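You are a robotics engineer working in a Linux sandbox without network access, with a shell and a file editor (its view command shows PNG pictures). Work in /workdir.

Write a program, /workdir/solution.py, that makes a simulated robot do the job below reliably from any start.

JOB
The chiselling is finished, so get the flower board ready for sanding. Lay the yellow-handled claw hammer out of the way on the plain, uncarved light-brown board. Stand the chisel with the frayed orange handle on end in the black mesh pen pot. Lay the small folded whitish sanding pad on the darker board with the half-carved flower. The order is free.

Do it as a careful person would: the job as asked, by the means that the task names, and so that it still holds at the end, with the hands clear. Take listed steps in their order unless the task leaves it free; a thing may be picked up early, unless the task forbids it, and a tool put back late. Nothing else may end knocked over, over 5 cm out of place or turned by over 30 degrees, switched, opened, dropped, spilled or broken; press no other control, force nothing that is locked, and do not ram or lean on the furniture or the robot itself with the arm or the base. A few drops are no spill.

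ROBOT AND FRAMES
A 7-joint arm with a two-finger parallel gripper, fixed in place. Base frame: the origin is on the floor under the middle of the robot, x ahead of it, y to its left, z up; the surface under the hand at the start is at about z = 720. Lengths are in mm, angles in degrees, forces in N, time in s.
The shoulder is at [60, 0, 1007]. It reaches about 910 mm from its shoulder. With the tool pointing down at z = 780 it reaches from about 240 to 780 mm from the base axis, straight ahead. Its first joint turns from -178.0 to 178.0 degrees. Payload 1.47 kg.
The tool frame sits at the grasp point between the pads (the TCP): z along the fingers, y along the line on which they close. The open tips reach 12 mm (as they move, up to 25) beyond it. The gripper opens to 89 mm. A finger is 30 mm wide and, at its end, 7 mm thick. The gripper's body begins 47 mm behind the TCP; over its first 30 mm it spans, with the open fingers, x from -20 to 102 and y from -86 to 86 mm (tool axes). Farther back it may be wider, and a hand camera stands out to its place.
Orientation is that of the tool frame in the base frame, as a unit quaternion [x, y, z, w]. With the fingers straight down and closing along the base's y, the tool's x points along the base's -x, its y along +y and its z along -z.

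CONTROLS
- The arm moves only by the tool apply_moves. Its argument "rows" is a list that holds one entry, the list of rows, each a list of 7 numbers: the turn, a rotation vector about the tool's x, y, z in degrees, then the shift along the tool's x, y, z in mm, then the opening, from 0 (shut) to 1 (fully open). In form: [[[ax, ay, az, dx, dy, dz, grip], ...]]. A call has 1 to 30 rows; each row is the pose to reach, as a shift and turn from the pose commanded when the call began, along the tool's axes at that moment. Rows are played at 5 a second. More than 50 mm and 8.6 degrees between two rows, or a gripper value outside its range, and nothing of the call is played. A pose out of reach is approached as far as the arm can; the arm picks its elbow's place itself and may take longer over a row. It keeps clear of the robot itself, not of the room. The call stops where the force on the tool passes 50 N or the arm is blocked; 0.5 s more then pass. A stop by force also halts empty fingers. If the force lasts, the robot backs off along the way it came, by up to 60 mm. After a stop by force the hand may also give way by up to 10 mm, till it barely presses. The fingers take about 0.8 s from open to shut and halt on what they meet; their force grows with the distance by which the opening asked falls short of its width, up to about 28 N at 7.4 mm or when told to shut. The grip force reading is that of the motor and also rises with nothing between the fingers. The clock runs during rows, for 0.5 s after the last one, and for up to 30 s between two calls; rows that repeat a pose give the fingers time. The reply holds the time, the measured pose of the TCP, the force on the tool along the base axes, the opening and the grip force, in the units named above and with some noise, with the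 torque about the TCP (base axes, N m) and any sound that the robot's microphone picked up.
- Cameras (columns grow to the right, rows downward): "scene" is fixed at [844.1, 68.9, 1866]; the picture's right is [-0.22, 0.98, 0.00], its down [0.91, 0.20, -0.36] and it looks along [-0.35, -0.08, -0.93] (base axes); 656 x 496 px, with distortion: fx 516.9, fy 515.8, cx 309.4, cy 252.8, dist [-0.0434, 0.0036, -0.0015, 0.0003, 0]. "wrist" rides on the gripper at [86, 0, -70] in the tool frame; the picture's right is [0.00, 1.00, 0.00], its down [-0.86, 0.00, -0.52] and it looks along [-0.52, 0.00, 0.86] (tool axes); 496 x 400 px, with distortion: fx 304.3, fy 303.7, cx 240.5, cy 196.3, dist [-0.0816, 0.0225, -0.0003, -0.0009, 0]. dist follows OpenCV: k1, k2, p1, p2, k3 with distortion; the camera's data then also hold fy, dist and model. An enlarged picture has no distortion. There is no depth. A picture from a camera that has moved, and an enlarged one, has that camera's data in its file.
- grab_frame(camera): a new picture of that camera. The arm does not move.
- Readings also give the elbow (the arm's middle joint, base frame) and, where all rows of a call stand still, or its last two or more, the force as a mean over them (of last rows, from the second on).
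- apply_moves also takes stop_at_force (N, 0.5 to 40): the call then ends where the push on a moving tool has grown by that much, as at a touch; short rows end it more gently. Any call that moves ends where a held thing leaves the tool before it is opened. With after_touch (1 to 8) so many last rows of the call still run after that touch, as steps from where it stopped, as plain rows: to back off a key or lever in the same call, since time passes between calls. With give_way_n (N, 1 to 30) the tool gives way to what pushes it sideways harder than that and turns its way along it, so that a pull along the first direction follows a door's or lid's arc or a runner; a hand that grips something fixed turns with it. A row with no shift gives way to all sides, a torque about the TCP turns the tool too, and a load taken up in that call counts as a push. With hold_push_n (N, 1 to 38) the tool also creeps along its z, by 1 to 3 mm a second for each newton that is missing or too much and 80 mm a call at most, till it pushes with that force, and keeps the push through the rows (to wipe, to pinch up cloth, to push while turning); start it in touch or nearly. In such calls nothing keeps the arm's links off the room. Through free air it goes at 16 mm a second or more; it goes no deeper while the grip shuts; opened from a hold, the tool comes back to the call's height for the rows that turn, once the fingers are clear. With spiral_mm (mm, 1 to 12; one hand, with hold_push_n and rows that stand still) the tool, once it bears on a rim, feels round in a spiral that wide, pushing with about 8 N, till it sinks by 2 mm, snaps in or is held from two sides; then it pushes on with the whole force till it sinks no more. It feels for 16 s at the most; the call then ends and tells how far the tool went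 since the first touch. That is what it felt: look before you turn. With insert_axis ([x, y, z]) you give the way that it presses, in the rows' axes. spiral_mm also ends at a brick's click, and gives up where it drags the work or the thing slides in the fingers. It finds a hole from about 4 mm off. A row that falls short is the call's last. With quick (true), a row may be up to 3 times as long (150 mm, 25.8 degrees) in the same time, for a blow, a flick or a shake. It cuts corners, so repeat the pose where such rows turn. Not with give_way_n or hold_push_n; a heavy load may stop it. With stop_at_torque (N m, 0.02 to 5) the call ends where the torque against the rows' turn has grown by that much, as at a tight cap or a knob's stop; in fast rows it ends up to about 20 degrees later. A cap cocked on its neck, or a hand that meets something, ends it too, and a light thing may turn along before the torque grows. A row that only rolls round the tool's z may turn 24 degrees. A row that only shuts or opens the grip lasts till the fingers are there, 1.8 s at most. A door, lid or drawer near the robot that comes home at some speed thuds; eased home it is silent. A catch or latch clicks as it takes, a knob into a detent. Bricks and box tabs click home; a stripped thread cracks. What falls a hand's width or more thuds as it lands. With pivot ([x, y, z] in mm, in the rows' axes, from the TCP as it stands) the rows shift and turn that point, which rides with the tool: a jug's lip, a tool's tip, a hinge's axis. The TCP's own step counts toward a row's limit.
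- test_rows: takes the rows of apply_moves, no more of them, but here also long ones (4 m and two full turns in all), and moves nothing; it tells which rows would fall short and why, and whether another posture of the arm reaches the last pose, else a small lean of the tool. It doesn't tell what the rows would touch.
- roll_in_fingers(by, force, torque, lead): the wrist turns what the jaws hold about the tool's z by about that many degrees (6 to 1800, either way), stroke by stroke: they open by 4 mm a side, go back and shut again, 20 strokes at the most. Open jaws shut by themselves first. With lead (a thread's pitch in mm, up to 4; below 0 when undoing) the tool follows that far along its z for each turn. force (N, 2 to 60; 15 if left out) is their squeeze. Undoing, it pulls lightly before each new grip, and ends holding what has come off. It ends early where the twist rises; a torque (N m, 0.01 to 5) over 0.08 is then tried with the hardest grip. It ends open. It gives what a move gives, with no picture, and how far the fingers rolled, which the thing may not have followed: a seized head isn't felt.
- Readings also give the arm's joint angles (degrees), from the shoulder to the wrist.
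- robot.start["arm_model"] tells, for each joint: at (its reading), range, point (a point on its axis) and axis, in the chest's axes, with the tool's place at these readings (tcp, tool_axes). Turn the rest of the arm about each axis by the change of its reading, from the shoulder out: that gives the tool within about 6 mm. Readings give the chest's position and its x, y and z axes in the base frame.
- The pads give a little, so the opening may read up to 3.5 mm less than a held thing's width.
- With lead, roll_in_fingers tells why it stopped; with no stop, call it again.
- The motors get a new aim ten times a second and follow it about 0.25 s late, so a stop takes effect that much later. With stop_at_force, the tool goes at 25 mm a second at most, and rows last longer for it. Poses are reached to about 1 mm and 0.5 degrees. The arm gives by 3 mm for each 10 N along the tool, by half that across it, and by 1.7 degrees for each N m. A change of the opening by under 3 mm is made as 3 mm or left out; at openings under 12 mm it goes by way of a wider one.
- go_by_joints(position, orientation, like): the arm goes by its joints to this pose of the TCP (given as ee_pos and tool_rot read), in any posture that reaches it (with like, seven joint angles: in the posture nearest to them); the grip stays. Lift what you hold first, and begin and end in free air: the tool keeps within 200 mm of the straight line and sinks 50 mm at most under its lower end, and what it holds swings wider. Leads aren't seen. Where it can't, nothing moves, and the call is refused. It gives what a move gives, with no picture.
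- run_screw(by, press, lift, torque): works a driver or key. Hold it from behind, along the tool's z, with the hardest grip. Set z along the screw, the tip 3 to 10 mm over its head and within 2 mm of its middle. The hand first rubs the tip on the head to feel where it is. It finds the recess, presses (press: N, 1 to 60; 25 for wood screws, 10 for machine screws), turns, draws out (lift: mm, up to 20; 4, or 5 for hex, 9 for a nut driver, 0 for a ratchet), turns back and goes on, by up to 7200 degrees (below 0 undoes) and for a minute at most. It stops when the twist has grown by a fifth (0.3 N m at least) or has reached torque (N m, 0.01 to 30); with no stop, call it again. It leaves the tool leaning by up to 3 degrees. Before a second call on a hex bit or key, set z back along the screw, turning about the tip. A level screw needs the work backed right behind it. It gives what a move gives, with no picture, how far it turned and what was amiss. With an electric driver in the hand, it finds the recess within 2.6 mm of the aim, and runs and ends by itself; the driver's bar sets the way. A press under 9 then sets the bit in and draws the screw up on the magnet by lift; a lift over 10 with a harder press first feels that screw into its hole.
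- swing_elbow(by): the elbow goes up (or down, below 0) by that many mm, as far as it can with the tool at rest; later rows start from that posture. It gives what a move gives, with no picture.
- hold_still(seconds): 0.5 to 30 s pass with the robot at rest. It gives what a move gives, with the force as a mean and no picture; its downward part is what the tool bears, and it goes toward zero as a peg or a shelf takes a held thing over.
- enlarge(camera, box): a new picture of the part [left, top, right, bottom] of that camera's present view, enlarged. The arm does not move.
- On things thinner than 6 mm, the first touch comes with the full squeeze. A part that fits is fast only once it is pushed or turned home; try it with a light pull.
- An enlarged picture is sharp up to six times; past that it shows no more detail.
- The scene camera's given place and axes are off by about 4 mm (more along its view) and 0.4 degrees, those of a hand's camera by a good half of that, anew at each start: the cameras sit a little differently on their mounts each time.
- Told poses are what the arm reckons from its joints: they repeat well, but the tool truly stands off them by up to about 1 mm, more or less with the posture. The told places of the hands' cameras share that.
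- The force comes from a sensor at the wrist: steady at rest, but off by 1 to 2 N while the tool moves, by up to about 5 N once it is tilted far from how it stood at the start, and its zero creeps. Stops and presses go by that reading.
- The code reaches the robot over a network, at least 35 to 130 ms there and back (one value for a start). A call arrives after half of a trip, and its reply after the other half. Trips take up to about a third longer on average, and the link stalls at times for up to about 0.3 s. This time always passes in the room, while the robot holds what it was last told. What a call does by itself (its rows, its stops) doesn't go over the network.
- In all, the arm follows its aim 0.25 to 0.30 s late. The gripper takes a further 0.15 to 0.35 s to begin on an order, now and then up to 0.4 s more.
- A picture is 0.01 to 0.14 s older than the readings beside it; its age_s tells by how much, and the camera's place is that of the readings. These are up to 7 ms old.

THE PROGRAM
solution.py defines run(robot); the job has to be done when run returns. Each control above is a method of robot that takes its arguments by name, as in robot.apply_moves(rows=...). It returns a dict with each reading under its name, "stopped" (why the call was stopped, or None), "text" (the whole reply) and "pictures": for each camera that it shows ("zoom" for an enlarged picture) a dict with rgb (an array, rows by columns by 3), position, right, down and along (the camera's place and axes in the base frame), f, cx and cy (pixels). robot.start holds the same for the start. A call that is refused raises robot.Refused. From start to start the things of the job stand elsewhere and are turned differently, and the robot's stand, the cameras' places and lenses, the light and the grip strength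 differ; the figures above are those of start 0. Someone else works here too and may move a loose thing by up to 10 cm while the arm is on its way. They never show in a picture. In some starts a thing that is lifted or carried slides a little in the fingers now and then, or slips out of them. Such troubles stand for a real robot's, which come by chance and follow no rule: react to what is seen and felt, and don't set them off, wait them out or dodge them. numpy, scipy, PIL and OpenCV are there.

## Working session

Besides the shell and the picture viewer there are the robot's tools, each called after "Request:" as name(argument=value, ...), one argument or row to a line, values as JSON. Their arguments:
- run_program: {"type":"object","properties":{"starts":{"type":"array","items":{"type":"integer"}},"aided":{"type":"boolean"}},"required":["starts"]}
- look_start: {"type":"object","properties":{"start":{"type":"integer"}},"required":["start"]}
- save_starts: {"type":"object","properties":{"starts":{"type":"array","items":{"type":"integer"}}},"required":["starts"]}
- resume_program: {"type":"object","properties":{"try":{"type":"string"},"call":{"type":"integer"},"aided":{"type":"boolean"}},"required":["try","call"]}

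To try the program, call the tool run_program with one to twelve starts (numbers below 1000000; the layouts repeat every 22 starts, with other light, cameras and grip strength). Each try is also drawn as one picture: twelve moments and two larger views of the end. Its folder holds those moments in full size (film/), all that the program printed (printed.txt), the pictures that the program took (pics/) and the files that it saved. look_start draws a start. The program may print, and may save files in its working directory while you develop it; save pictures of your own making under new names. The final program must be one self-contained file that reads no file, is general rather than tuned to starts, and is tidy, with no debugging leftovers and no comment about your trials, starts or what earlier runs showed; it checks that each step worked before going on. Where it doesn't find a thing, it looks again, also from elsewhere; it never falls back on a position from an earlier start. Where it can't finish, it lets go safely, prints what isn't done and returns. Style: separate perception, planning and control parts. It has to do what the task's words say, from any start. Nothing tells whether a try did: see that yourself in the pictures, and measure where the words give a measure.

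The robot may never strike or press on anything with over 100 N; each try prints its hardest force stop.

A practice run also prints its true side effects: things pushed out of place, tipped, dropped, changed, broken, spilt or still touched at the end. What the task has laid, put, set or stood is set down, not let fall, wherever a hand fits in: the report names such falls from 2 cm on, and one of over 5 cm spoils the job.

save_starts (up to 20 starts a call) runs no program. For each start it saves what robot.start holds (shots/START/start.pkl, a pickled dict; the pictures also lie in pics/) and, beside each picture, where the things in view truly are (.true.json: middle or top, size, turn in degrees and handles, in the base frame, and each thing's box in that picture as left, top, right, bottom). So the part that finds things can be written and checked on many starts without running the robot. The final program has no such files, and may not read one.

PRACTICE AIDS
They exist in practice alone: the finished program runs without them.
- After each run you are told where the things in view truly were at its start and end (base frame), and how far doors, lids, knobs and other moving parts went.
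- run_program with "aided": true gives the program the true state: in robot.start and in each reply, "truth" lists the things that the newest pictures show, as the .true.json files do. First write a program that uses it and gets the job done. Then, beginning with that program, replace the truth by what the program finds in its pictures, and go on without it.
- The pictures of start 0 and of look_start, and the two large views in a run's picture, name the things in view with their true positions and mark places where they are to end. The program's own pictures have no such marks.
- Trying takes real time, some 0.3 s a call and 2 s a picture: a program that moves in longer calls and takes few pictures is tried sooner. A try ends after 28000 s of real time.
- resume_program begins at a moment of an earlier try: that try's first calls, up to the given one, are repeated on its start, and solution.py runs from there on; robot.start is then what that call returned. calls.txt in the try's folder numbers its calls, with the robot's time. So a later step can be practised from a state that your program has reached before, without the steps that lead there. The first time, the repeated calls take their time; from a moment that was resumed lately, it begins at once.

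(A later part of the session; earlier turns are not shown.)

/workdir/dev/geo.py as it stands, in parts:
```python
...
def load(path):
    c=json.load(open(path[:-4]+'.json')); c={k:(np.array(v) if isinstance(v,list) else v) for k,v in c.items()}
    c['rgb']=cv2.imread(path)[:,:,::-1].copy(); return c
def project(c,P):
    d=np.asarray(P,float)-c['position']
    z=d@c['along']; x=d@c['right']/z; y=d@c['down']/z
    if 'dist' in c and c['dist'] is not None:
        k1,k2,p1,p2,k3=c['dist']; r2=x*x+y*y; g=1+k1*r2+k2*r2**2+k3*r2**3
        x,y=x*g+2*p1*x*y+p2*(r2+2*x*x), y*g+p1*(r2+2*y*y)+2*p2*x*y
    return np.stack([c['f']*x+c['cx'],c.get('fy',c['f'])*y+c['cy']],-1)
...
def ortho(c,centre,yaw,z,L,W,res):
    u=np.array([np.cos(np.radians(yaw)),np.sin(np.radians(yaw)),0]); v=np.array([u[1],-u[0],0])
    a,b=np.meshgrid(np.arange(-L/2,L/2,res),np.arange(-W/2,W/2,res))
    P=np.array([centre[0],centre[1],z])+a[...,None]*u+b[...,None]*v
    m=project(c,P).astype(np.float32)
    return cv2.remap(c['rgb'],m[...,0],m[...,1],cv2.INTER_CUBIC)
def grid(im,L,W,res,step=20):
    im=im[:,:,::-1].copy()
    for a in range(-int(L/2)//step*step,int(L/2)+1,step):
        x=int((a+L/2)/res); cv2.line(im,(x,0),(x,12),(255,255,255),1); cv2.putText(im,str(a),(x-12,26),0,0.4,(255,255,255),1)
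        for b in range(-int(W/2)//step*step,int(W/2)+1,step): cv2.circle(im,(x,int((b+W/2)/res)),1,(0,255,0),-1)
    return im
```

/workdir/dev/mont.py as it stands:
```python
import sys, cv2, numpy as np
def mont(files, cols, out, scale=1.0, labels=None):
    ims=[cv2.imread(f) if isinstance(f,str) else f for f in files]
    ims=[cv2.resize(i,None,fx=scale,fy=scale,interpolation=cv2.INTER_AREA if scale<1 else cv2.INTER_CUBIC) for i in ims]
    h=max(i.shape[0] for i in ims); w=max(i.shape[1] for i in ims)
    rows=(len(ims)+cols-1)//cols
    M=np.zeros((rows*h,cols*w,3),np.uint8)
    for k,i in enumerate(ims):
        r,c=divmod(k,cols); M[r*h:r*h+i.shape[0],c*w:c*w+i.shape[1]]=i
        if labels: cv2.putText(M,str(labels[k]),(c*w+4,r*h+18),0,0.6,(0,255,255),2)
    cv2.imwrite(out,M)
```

View /workdir/dev/a.png

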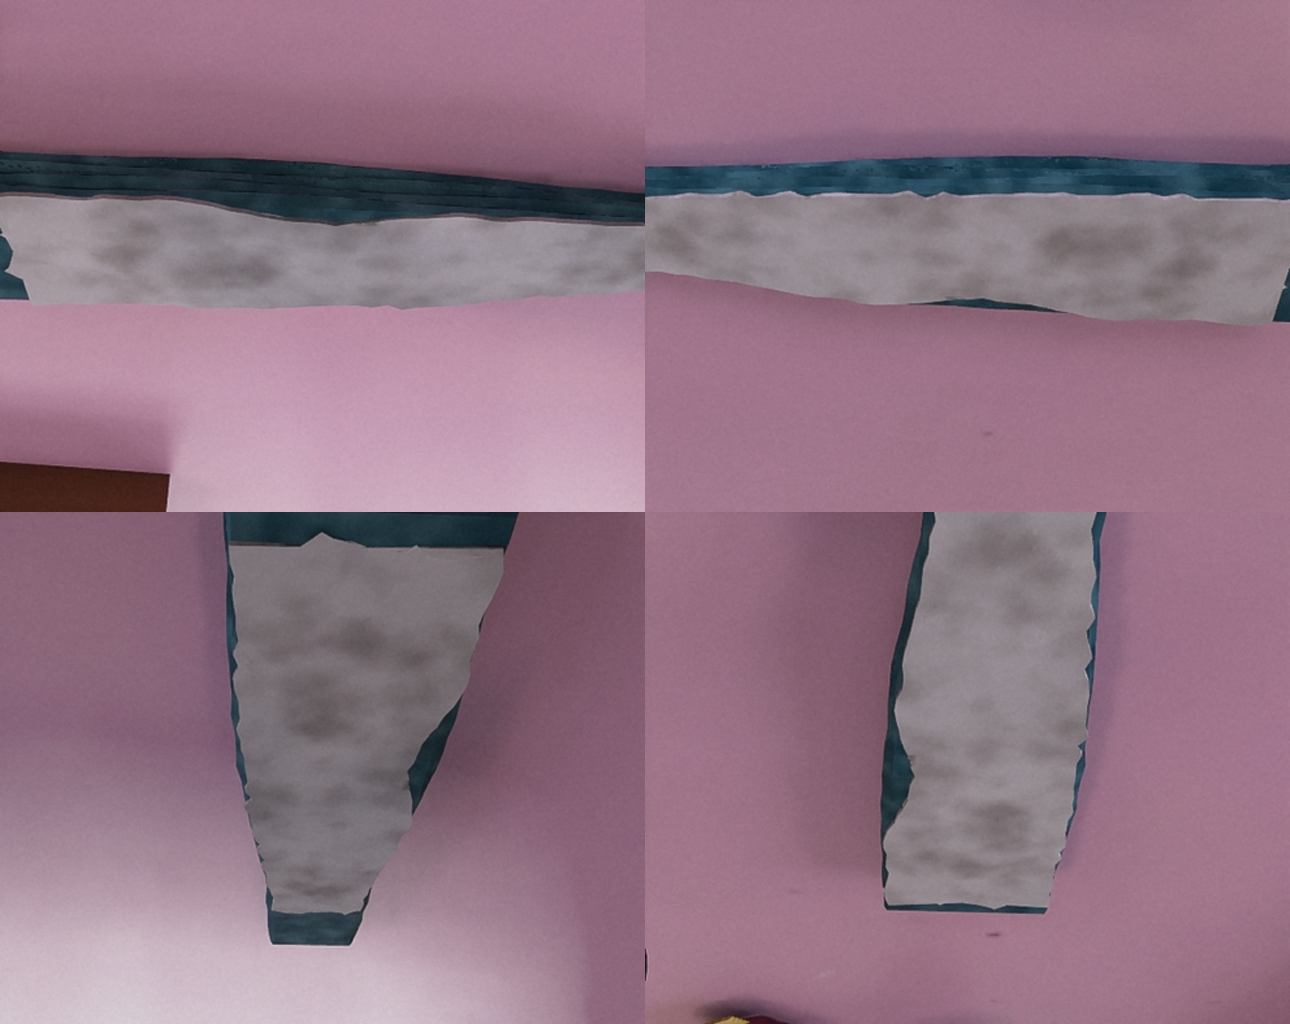

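```bash
cd /workdir; cat > dev/stats.py <<'E'
import sys,json,numpy as np,cv2
sys.path.insert(0,'dev'); from geo import *
def unit(y): return np.array([np.cos(np.radians(y)),np.sin(np.radians(y)),0])
def wrap(a): return (a+180)%360-180
for s in range(22):
    T={t['name'][:6]:t for t in json.load(open(f'shots/{s}/pics/000_scene.true.json'))['things']}
    c=T.get('flat c'); g=np.array(c['centre'])-35*unit(c['yaw']); r=np.hypot(g[0]-60,g[1]); az=np.degrees(np.arctan2(g[1],g[0]-60))
    h=T['claw h']; gh=np.array(h['centre'])-88*unit(h['yaw']-90)
    C=np.array(T['folded']['corners']); L=np.linalg.norm(C-np.roll(C,1,0),axis=1).round()
    p=T.get('pen po',{'centre':[0,0,0],'size':0}); f=T.get('half-c'); b=T['practi']
    print(s,'ch r %.0f az %.0f rel %.0f'%(r,az,wrap(c['yaw']+180-az)),c['centre'][2],'ham r %.0f rel %.0f'%(np.hypot(gh[0]-60,gh[1]),wrap(h['yaw']-90-np.degrees(np.arctan2(gh[1],gh[0]-60)))),'pad',L,'r %.0f'%np.hypot(C[:,0].mean()-60,C[:,1].mean()),T['folded']['top_z'],'pot',p['centre'],'fb',f and f['centre'],'pb',b['centre'],b['yaw'])
E
python3 dev/stats.py; grep -E "^touch" runs/005_start2/printed.txt runs/005_start1/printed.txt | cut -c1-200
```

```text
0 ch r 663 az -38 rel -42 734.0 ham r 552 rel 15 pad [ 33. 138.  17. 138.] r 600 729.0 pot [327.0, 280.0, 769.0] fb [375.0, -57.0, 729.0] pb [611.0, 235.0, 729.0] -180.0
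1 ch r 670 az 17 rel -52 734.0 ham r 622 rel 6 pad [ 33. 137.  17. 138.] r 627 729.0 pot [187.0, 366.0, 769.0] fb [452.0, 174.0, 729.0] pb [315.0, 717.0, 729.0] -137.0
2 ch r 738 az 15 rel -50 734.0 ham r 669 rel 11 pad [ 33. 137.  16. 137.] r 690 729.0 pot [351.0, 390.0, 769.0] fb [518.0, 117.0, 729.0] pb [337.0, 669.0, 729.0] -135.0
3 ch r 693 az 22 rel -57 734.0 ham r 678 rel 2 pad [ 33. 138.  17. 139.] r 662 729.0 pot [195.0, 444.0, 769.0] fb [463.0, 305.0, 729.0] pb [266.0, 740.0, 729.0] -135.0
4 ch r 670 az 17 rel -52 734.0 ham r 622 rel 6 pad [ 33. 137.  17. 138.] r 627 729.0 pot [110.0, 377.0, 769.0] fb [399.0, 213.0, 729.0] pb [299.0, 687.0, 729.0] -131.0
5 ch r 636 az -34 rel -45 734.0 ham r 551 rel 10 pad [ 33. 138.  17. 138.] r 578 729.0 pot [400.0, 202.0, 769.0] fb [381.0, -183.0, 729.0] pb [712.0, 256.0, 729.0] -170.0
6 ch r 648 az 21 rel -56 734.0 ham r 629 rel 1 pad [ 33. 137.  16. 137.] r 613 729.0 pot [61.0, 412.0, 769.0] fb [363.0, 256.0, 729.0] pb [201.0, 632.0, 729.0] -131.0
7 ch r 738 az 15 rel -50 734.0 ham r 669 rel 11 pad [ 33. 137.  16. 137.] r 690 729.0 pot [264.0, 380.0, 769.0] fb [468.0, 194.0, 729.0] pb [337.0, 669.0, 729.0] -135.0
8 ch r 670 az 17 rel -52 734.0 ham r 622 rel 6 pad [ 33. 137.  17. 138.] r 627 729.0 pot [181.0, 495.0, 769.0] fb [328.0, 258.0, 729.0] pb [289.0, 680.0, 729.0] -135.0
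9 ch r 716 az 19 rel -53 734.0 ham r 671 rel 6 pad [ 33. 138.  16. 137.] r 675 729.0 pot [119.0, 473.0, 769.0] fb [367.0, 305.0, 729.0] pb [301.0, 704.0, 729.0] -135.0
10 ch r 738 az 15 rel -50 734.0 ham r 669 rel 11 pad [ 33. 137.  16. 137.] r 690 729.0 pot [255.0, 418.0, 769.0] fb [533.0, 235.0, 729.0] pb [374.0, 633.0, 729.0] -139.0
11 ch r 694 az 22 rel -57 734.0 ham r 678 rel 2 pad [ 33. 138.  17. 139.] r 662 729.0 pot [211.0, 345.0, 769.0] fb [451.0, 190.0, 729.0] pb [187.0, 618.0, 729.0] 47.0
12 ch r 663 az -38 rel -42 734.0 ham r 552 rel 15 pad [ 33. 138.  17. 137.] r 600 729.0 pot [313.0, 183.0, 769.0] fb [327.0, -142.0, 729.0] pb [585.0, 207.0, 729.0] -11.0
13 ch r 670 az 17 rel -52 734.0 ham r 622 rel 6 pad [ 33. 137.  17. 138.] r 627 729.0 pot [170.0, 361.0, 769.0] fb [463.0, 235.0, 729.0] pb [243.0, 603.0, 729.0] 44.0
14 ch r 647 az 21 rel -56 734.0 ham r 629 rel 1 pad [ 33. 137.  16. 137.] r 613 729.0 pot [121.0, 453.0, 769.0] fb [427.0, 270.0, 729.0] pb [231.0, 704.0, 729.0] -135.0
15 ch r 670 az 17 rel -52 734.0 ham r 622 rel 6 pad [ 33. 137.  17. 138.] r 627 729.0 pot [153.0, 361.0, 769.0] fb [429.0, 201.0, 729.0] pb [266.0, 669.0, 729.0] -135.0
16 ch r 693 az 22 rel -57 734.0 ham r 678 rel 2 pad [ 33. 138.  17. 139.] r 662 729.0 pot [166.0, 537.0, 769.0] fb [463.0, 305.0, 729.0] pb [266.0, 740.0, 729.0] -135.0
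17 ch r 634 az -35 rel -45 734.0 ham r 551 rel 10 pad [ 33. 138.  17. 138.] r 578 729.0 pot [327.0, 116.0, 769.0] fb [443.0, -161.0, 729.0] pb [627.0, 228.0, 729.0] 1.0
18 ch r 716 az 19 rel -53 734.0 ham r 671 rel 6 pad [ 33. 138.  16. 137.] r 675 729.0 pot [171.0, 438.0, 769.0] fb [449.0, 204.0, 729.0] pb [291.0, 653.0, 729.0] -128.0
19 ch r 670 az 17 rel -52 734.0 ham r 622 rel 6 pad [ 33. 137.  17. 138.] r 627 729.0 pot [182.0, 435.0, 769.0] fb [347.0, 209.0, 729.0] pb [266.0, 669.0, 729.0] -135.0
20 ch r 715 az 19 rel -54 734.0 ham r 671 rel 6 pad [ 33. 138.  16. 137.] r 675 729.0 pot [172.0, 411.0, 769.0] fb [432.0, 267.0, 729.0] pb [269.0, 634.0, 729.0] 39.0
21 ch r 672 az 17 rel -51 734.0 ham r 622 rel 6 pad [ 33. 137.  17. 138.] r 627 729.0 pot [171.0, 332.0, 769.0] fb [416.0, 192.0, 729.0] pb [175.0, 551.0, 729.0] -130.0
runs/005_start2/printed.txt:touch 38.3 [336.6, 393.1, 856.6] F [-0.5, -0.2, 0.1] T [-0.01, -0.03, -0.06] w 0.0 22.5 [-10.3, 47.8, 45.7, 108.6, 36.7, 72.9, -132.9] None []
runs/005_start2/printed.txt:touch 58.4 [687.4, 289.2, 747.5] F [0.3, 0.0, -0.1] T [0.01, 0.04, 0.0] w 50.0 0.1 [18.8, 61.1, 10.5, 60.4, -10.5, 59.1, 67.5] None []
runs/005_start2/printed.txt:touch 82.8 [518.6, 119.5, 773.7] F [-0.4, 0.3, 1.6] T [-0.04, -0.02, 0.0] w 24.3 17.5 [1.6, 19.9, 12.8, 127.6, -7.5, 33.2, 57.9] stopped in row 4: the force on the tool cha
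runs/005_start1/printed.txt:touch 36.6 [168.5, 373.0, 864.5] F [0.0, 0.6, 0.0] T [-0.02, -0.04, 0.09] w 29.2 23.9 [-7.1, 36.7, 51.5, 128.1, 39.0, 72.5, -140.3] stopped in row 11: the force on the tool
runs/005_start1/printed.txt:touch 55.0 [616.2, 288.0, 747.7] F [-0.2, 0.3, -0.1] T [-0.05, -0.04, 0.01] w 50.4 0.1 [15.6, 47.4, 15.1, 86.6, -15.0, 48.1, 74.4] None []
runs/005_start1/printed.txt:touch 76.0 [452.5, 173.5, 769.9] F [-0.1, 0.3, -0.2] T [-0.05, -0.02, 0.01] w 23.8 14.7 [3.9, 14.5, 19.1, 137.5, -9.5, 29.1, 69.1] None []
```

```bash
cd /workdir; cat > dev/col.py <<'E'
import sys,json,numpy as np,cv2,glob
sys.path.insert(0,'dev'); from geo import *
def unit(y): return np.array([np.cos(np.radians(y)),np.sin(np.radians(y)),0])
def samp(c,ctr,yaw,z,xs,ys):
    a,b=np.meshgrid(xs,ys); P=np.array([ctr[0],ctr[1],z])+a[...,None]*unit(yaw)+b[...,None]*unit(yaw+90)
    m=project(c,P).astype(np.float32); H,W=c['rgb'].shape[:2]
    if (m<0).any() or (m[...,0]>W).any() or (m[...,1]>H).any(): return None
    return np.median(cv2.remap(c['rgb'],m[...,0],m[...,1],cv2.INTER_LINEAR).reshape(-1,3),0)
D={}
for f in sorted(glob.glob('shots/*/pics/000_*.png')):
    c=load(f); T={t['name'][:6]:t for t in json.load(open(f[:-4]+'.true.json'))['things']}
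    o={}
    ls=np.linspace
    if 'claw h' in T:
        t=T['claw h']; o['yellow']=samp(c,t['centre'],t['yaw']-90,742,ls(-90,30,20),ls(-8,8,5)); o['grip']=samp(c,t['centre'],t['yaw']-90,745,ls(70,140,20),ls(-8,8,5)); o['pink']=samp(c,t['centre'],t['yaw']-90,721,ls(20,100,10),ls(-100,-50,5))
    if 'flat c' in T:
        t=T['flat c']; o['handle']=samp(c,t['centre'],t['yaw'],745,ls(-80,-10,20),ls(-6,6,5))
    if 'practi' in T:
        t=T['practi']; o['plain']=samp(c,t['centre'],t['yaw'],738,ls(-100,100,20),ls(-50,50,15)); o['green']=samp(c,t['centre'],t['yaw'],720,ls(-220,-170,10),ls(-50,50,15))
    if 'half-c' in T:
        t=T['half-c']; o['flower']=samp(c,t['centre'],t['yaw'],738,ls(-160,160,20),ls(-70,70,15))
    if 'folded' in T:
        C=np.array(T['folded']['corners']); ctr=C.mean(0); w,v=np.linalg.eigh(np.cov(C[:,:2].T)); y=np.degrees(np.arctan2(v[1,1],v[0,1]))
        o['pad']=samp(c,ctr,y,729,ls(-35,35,20),ls(-5,5,5))
    for k,v in o.items():
        if v is not None: D.setdefault((k,f[-9:-4]),[]).append(v)
for k in sorted(D):
    v=np.array(D[k]); hsv=cv2.cvtColor((v[None]/255).astype(np.float32),cv2.COLOR_RGB2HSV)[0]; hsv[:,1:]*=100
    l=np.log(v+8); u=l[:,0]-l[:,1]; w=l[:,2]-l[:,1]
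    q=lambda x,n=0:np.percentile(x,[0,10,50,90,100]).round(n)
    print(k,len(v),'H',q(hsv[:,0]),'S',q(hsv[:,1]),'V',q(hsv[:,2]),'\n      u',q(u,2),'v',q(w,2))
E
python3 dev/col.py
```

```text
('flower', 'scene') 40 H [16. 17. 18. 19. 20.] S [62. 64. 67. 69. 72.] V [41. 43. 47. 55. 63.] 
      u [0.48 0.55 0.58 0.61 0.69] v [-0.48 -0.44 -0.4  -0.37 -0.36]
('flower', 'wrist') 20 H [16. 16. 17. 18. 19.] S [59. 59. 63. 67. 72.] V [41. 41. 47. 52. 58.] 
      u [0.5  0.51 0.56 0.58 0.68] v [-0.45 -0.41 -0.35 -0.3  -0.29]
('green', 'scene') 34 H [50. 54. 68. 81. 87.] S [19. 21. 23. 26. 31.] V [25. 28. 33. 38. 43.] 
      u [-0.09 -0.07 -0.03  0.02  0.05] v [-0.29 -0.26 -0.23 -0.21 -0.19]
('green', 'wrist') 13 H [ 22.  33.  71.  83. 345.] S [ 6.  9. 22. 24. 24.] V [18. 22. 31. 35. 38.] 
      u [-0.08 -0.07 -0.03  0.06  0.08] v [-0.25 -0.24 -0.23 -0.03  0.02]
('grip', 'scene') 40 H [ 16.  20.  24.  30. 346.] S [10. 13. 20. 25. 34.] V [18. 20. 22. 27. 58.] 
      u [0.02 0.07 0.11 0.15 0.3 ] v [-0.15 -0.11 -0.08 -0.05  0.13]
('grip', 'wrist') 25 H [  0.   0.  25. 345. 351.] S [ 3.  5.  9. 20. 25.] V [15. 17. 22. 27. 33.] 
      u [0.   0.04 0.08 0.11 0.14] v [-0.11 -0.08  0.    0.04  0.06]
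('handle', 'scene') 40 H [ 19.  22.  24.  26. 334.] S [28. 68. 72. 75. 77.] V [44. 48. 59. 73. 80.] 
      u [0.31 0.46 0.53 0.55 0.62] v [-0.77 -0.71 -0.62 -0.52  0.14]
('handle', 'wrist') 39 H [ 20.  22.  24.  27. 210.] S [ 3. 56. 70. 76. 77.] V [25. 48. 60. 68. 75.] 
      u [-0.01  0.41  0.49  0.54  0.61] v [-0.76 -0.71 -0.59 -0.35  0.01]
('pad', 'scene') 40 H [  2. 203. 324. 346. 357.] S [ 3.  4.  6.  8. 27.] V [45. 67. 72. 81. 97.] 
      u [-0.02  0.02  0.06  0.08  0.29] v [-0.02  0.    0.03  0.05  0.12]
('pad', 'wrist') 40 H [  5. 277. 327. 351. 356.] S [ 3.  4.  6.  8. 15.] V [59. 65. 72. 79. 89.] 
      u [0.   0.03 0.06 0.08 0.14] v [-0.01  0.01  0.03  0.06  0.07]
('pink', 'scene') 40 H [316. 321. 332. 338. 347.] S [21. 24. 27. 29. 35.] V [ 71.  74.  80.  92. 100.] 
      u [0.23 0.26 0.3  0.32 0.41] v [0.1  0.12 0.15 0.17 0.19]
('pink', 'wrist') 29 H [318. 324. 330. 338. 341.] S [11. 24. 27. 28. 29.] V [18. 69. 79. 88. 97.] 
      u [0.1  0.26 0.3  0.31 0.33] v [0.06 0.12 0.16 0.18 0.18]
('plain', 'scene') 40 H [21. 24. 24. 26. 27.] S [59. 61. 64. 65. 69.] V [53. 56. 61. 70. 85.] 
      u [0.37 0.4  0.45 0.47 0.56] v [-0.54 -0.51 -0.49 -0.46 -0.44]
('plain', 'wrist') 15 H [23. 24. 24. 26. 26.] S [61. 61. 63. 65. 65.] V [53. 54. 61. 67. 73.] 
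      u [0.41 0.41 0.44 0.46 0.46] v [-0.5  -0.49 -0.47 -0.46 -0.42]
('yellow', 'scene') 40 H [ 20.  39.  46.  49. 356.] S [29. 66. 82. 85. 87.] V [64. 68. 73. 82. 97.] 
      u [0.13 0.16 0.21 0.27 0.34] v [-1.6  -1.48 -1.35 -0.74  0.02]
('yellow', 'wrist') 29 H [ 31.  42.  46.  48. 351.] S [ 8. 61. 81. 85. 85.] V [20. 63. 71. 83. 86.] 
      u [0.07 0.16 0.2  0.24 0.31] v [-1.46 -1.45 -1.33 -0.62  0.02]
```

```bash
cd /workdir; ls runs/005_start1/pics/*wrist.png; python3 -c "
import sys,glob; sys.path.insert(0,'dev')
from mont import mont
f=sorted(glob.glob('runs/005_start1/pics/*wrist.png'))
mont(f[:20],4,'dev/a.png',1.0,[x[-13:-10] for x in f])"
```

```text
runs/005_start1/pics/000_wrist.png
runs/005_start1/pics/010_wrist.png
runs/005_start1/pics/013_wrist.png
runs/005_start1/pics/015_wrist.png
runs/005_start1/pics/019_wrist.png
runs/005_start1/pics/021_wrist.png
runs/005_start1/pics/028_wrist.png
runs/005_start1/pics/032_wrist.png
runs/005_start1/pics/034_wrist.png
runs/005_start1/pics/037_wrist.png
runs/005_start1/pics/042_wrist.png
runs/005_start1/pics/058_wrist.png
runs/005_start1/pics/062_wrist.png
runs/005_start1/pics/065_wrist.png
runs/005_start1/pics/072_wrist.png
```

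View /workdir/dev/a.png

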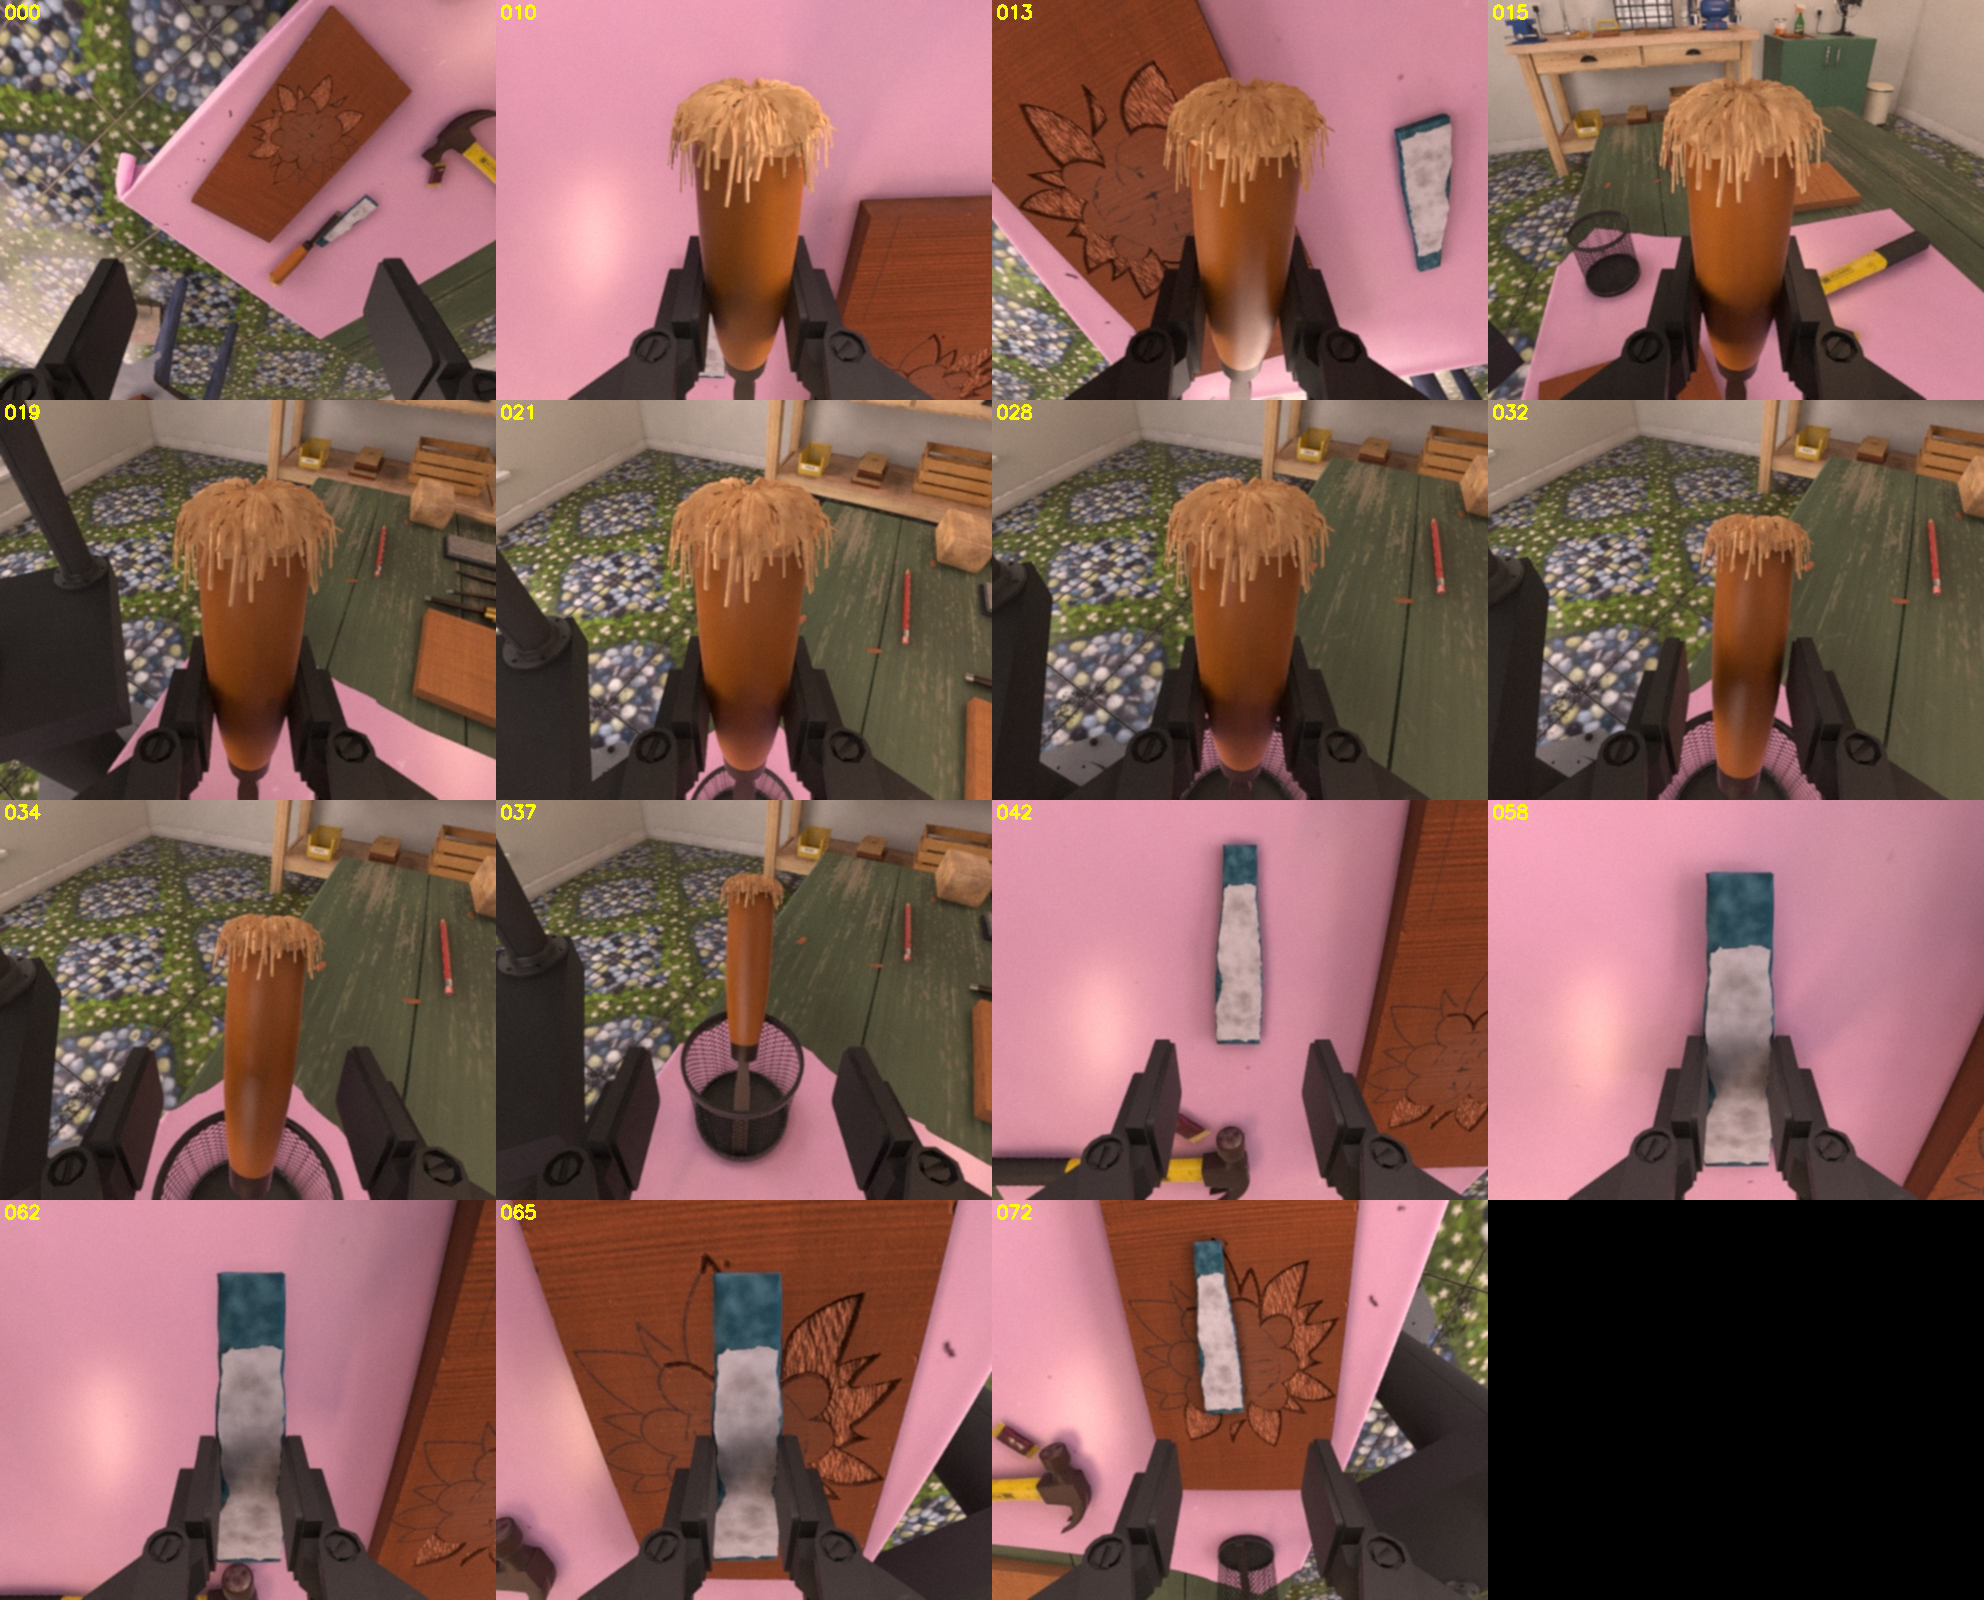

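```bash
cd /workdir; cat > dev/pots.py <<'E'
import sys,json,numpy as np,cv2,pickle
sys.path.insert(0,'dev'); from geo import *; from mont import mont
ims=[]
for s in range(40):
    c=load(f'shots/{s}/pics/000_scene.png'); T={t['name'][:6]:t for t in json.load(open(f'shots/{s}/pics/000_scene.true.json'))['things']}
    if 'pen po' not in T: ims.append(np.zeros((240,240,3),np.uint8)); continue
    u,v=project(c,np.array(T['pen po']['centre']))
    ims.append(cv2.resize(cv2.getRectSubPix(c['rgb'][:,:,::-1].copy(),(80,80),(float(u),float(v))),None,fx=3,fy=3,interpolation=cv2.INTER_CUBIC))
mont(ims,8,'dev/a.png',1.0,list(range(40)))
st=pickle.load(open('shots/0/start.pkl','rb')); print(st['arm_model']); print(st['pictures']['wrist'].keys())
E
python3 dev/pots.py
```

```text
{'at': [-71.47, 2.06, 28.8, 99.38, -1.02, 78.82, 137.51], 'range': [[-175.0, 175.0], [-116.0, 118.0], [-175.0, 175.0], [-3.0, 181.0], [-175.0, 175.0], [-95.0, 178.0], [-175.0, 175.0]], 'point': [[60.0, 0.0, 0.0], [60.0, 0.0, 0.0], [63.3, -10.0, 292.8], [101.9, -45.5, 291.2], [359.9, -283.6, 300.8], [359.9, -283.6, 300.8], [415.9, -335.0, 203.7]], 'axis': [[0.0, 0.0, 1.0], [0.9481, 0.3178, 0.0], [0.0114, -0.034, 0.9994], [0.6778, 0.735, 0.0173], [0.7234, -0.6626, -0.1939], [0.6754, 0.7375, -0.0002], [-0.0002, -0.0001, -1.0]], 'slides': [False, False, False, False, False, False, False], 'tcp': [415.9, -335.0, 53.9], 'tool_axes': [[-1.0, -0.0002, 0.0002], [-0.0002, 1.0, -0.0001], [-0.0002, -0.0001, -1.0]]}
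dict_keys(['position', 'right', 'down', 'along', 'f', 'cx', 'cy', 'fy', 'dist', 'model', 'age_s', 'rgb'])
```

View /workdir/dev/a.png

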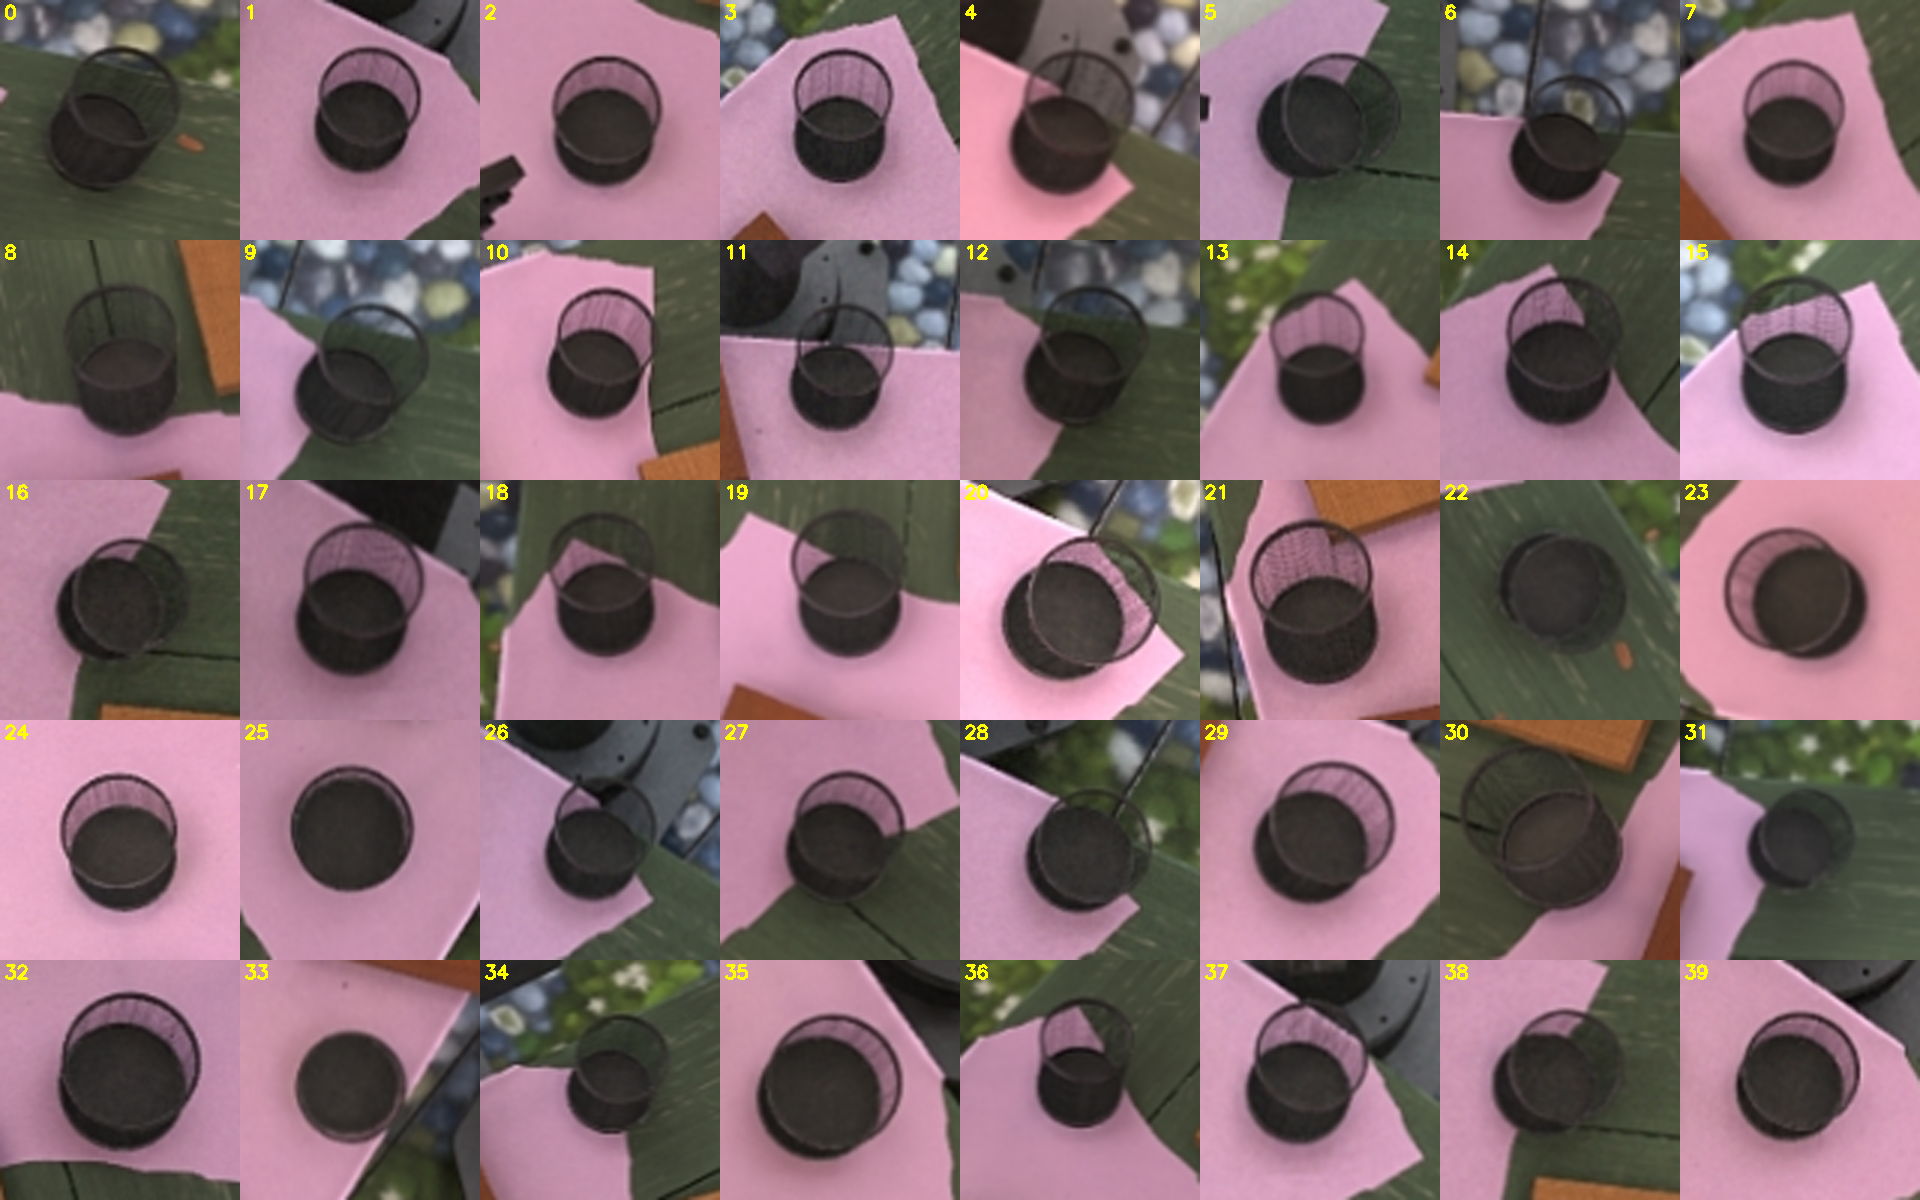

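```bash
cd /workdir; cat > dev/outl.py <<'E'
import sys,json,numpy as np,cv2,glob
sys.path.insert(0,'dev'); from geo import *; from mont import mont
T={t['name'][:6]:t for t in json.load(open('shots/0/pics/000_scene.true.json'))['things']}
fs=sorted(glob.glob('runs/003_start0/pics/*wrist.png')+glob.glob('runs/004_start0/pics/*wrist.png'))
for f in fs:
    c=load(f); print(f,c['position'],c['along'])
E
python3 dev/outl.py
```

```text
runs/003_start0/pics/000_wrist.png [ 330.  -335.3 1130.6] [ 0.5154  0.0011 -0.8569]
runs/003_start0/pics/002_wrist.png [ 459.9 -375.7  899.6] [ 0.5139  0.002  -0.8579]
runs/003_start0/pics/004_wrist.png [ 470.9 -268.7  899.1] [ 5.157e-01  2.000e-04 -8.568e-01]
runs/003_start0/pics/007_wrist.png [581.5 -10.4 900.6] [ 0.5164  0.0035 -0.8564]
runs/003_start0/pics/011_wrist.png [209.1 278.  967.4] [ 5.199e-01  2.000e-04 -8.543e-01]
runs/003_start0/pics/013_wrist.png [ 3.6510e+02 -4.0000e-01  1.0201e+03] [ 0.5141  0.0014 -0.8578]
runs/003_start0/pics/015_wrist.png [3.6380e+02 5.0000e-01 1.0189e+03] [ 5.147e-01  8.000e-04 -8.574e-01]
runs/003_start0/pics/018_wrist.png [ 364.   -0. 1020.] [ 0.5147 -0.0037 -0.8574]
runs/003_start0/pics/020_wrist.png [ 363.9   -0.  1020. ] [ 0.5147 -0.0036 -0.8574]
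runs/003_start0/pics/022_wrist.png [ 363.6   -2.  1018. ] [ 0.5207  0.0112 -0.8537]
runs/003_start0/pics/024_wrist.png [3.6400e+02 4.0000e-01 1.0199e+03] [ 0.5149 -0.0031 -0.8572]
runs/004_start0/pics/000_wrist.png [ 330.  -335.3 1130.6] [ 0.5154  0.0011 -0.8569]
runs/004_start0/pics/003_wrist.png [ 565.4 -469.7  967. ] [-0.0936  0.511  -0.8545]
runs/004_start0/pics/006_wrist.png [ 595.9 -493.8  857.1] [-0.0915  0.5093 -0.8557]
runs/004_start0/pics/012_wrist.png [ 595.7 -494.5  818. ] [-0.0891  0.5096 -0.8558]
runs/004_start0/pics/015_wrist.png [ 596.3 -494.3  867.6] [-0.0934  0.5093 -0.8555]
runs/004_start0/pics/019_wrist.png [527.9 137.8 920.3] [ 0.0524 -0.5107 -0.8582]
runs/004_start0/pics/021_wrist.png [ 544.4  -12.7 1078.2] [-0.0941  0.8239 -0.5587]
runs/004_start0/pics/025_wrist.png [ 459.5  152.6 1080.7] [-0.5046  0.48   -0.7176]
runs/004_start0/pics/027_wrist.png [ 350.7  256.6 1081.2] [-0.5007  0.4759 -0.723 ]
runs/004_start0/pics/035_wrist.png [347.5 259.9 950.9] [-0.5028  0.4787 -0.7197]
runs/004_start0/pics/039_wrist.png [347.2 260.  952. ] [-0.5027  0.4789 -0.7198]
runs/004_start0/pics/041_wrist.png [347.2 260.  952. ] [-0.5027  0.4789 -0.7198]
runs/004_start0/pics/044_wrist.png [410.4 199.1 974.1] [-0.5021  0.4793 -0.7197]
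runs/004_start0/pics/048_wrist.png [684.7 -18.7 932.2] [-0.3482 -0.0683 -0.9349]
runs/004_start0/pics/056_wrist.png [685.9 -19.6 833.7] [-0.358  -0.0665 -0.9314]
runs/004_start0/pics/059_wrist.png [685.3 -19.2 893.4] [-0.3538 -0.0744 -0.9324]
runs/004_start0/pics/063_wrist.png [617.  234.5 893.8] [-3.652e-01 -2.000e-04 -9.309e-01]
runs/004_start0/pics/070_wrist.png [617.6 235.  933.8] [-0.3604  0.0012 -0.9328]
runs/004_start0/pics/073_wrist.png [ 602.1 -366.7  913.9] [-0.0695  0.5148 -0.8544]
runs/004_start0/pics/092_wrist.png [ 599.4 -367.1  823.4] [-0.065   0.5117 -0.8567]
runs/004_start0/pics/096_wrist.png [ 599.8 -366.6  883. ] [-0.0649  0.5117 -0.8568]
runs/004_start0/pics/099_wrist.png [ 384.7 -142.7  882.7] [-0.0663  0.5097 -0.8578]
runs/004_start0/pics/107_wrist.png [ 385.1 -142.4  983.4] [-0.0613  0.5163 -0.8542]
```

```bash
cd /workdir; cat > dev/outl.py <<'E'
import sys,json,numpy as np,cv2,glob
sys.path.insert(0,'dev'); from geo import *; from mont import mont
T={t['name'][:6]:t for t in json.load(open('shots/0/pics/000_scene.true.json'))['things']}
res=0.25; ims=[]
def add(f,ctr,yaw,z,L=340,W=90):
    ims.append(grid(ortho(load(f),ctr,yaw,z,L,W,res),L,W,res,10*2))
h=T['claw h']; add('runs/003_start0/pics/007_wrist.png',h['centre'],h['yaw']-90,735,W=150); add('runs/004_start0/pics/048_wrist.png',h['centre'],h['yaw']-90,735)
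h=T['flat c']; add('runs/003_start0/pics/002_wrist.png',h['centre'],h['yaw'],736,W=70); add('runs/004_start0/pics/003_wrist.png',h['centre'],h['yaw'],736,W=70)
C=np.array(T['folded']['corners']); a=C[0]+C[3]-C[1]-C[2]; y=np.degrees(np.arctan2(a[1],a[0]))
add('runs/003_start0/pics/004_wrist.png',C.mean(0),y,728,W=60); add('runs/004_start0/pics/073_wrist.png',C.mean(0),y,728,W=60)
cv2.imwrite('dev/a.png',np.vstack(ims))
E
python3 dev/outl.py
```

```text
(no output)
```

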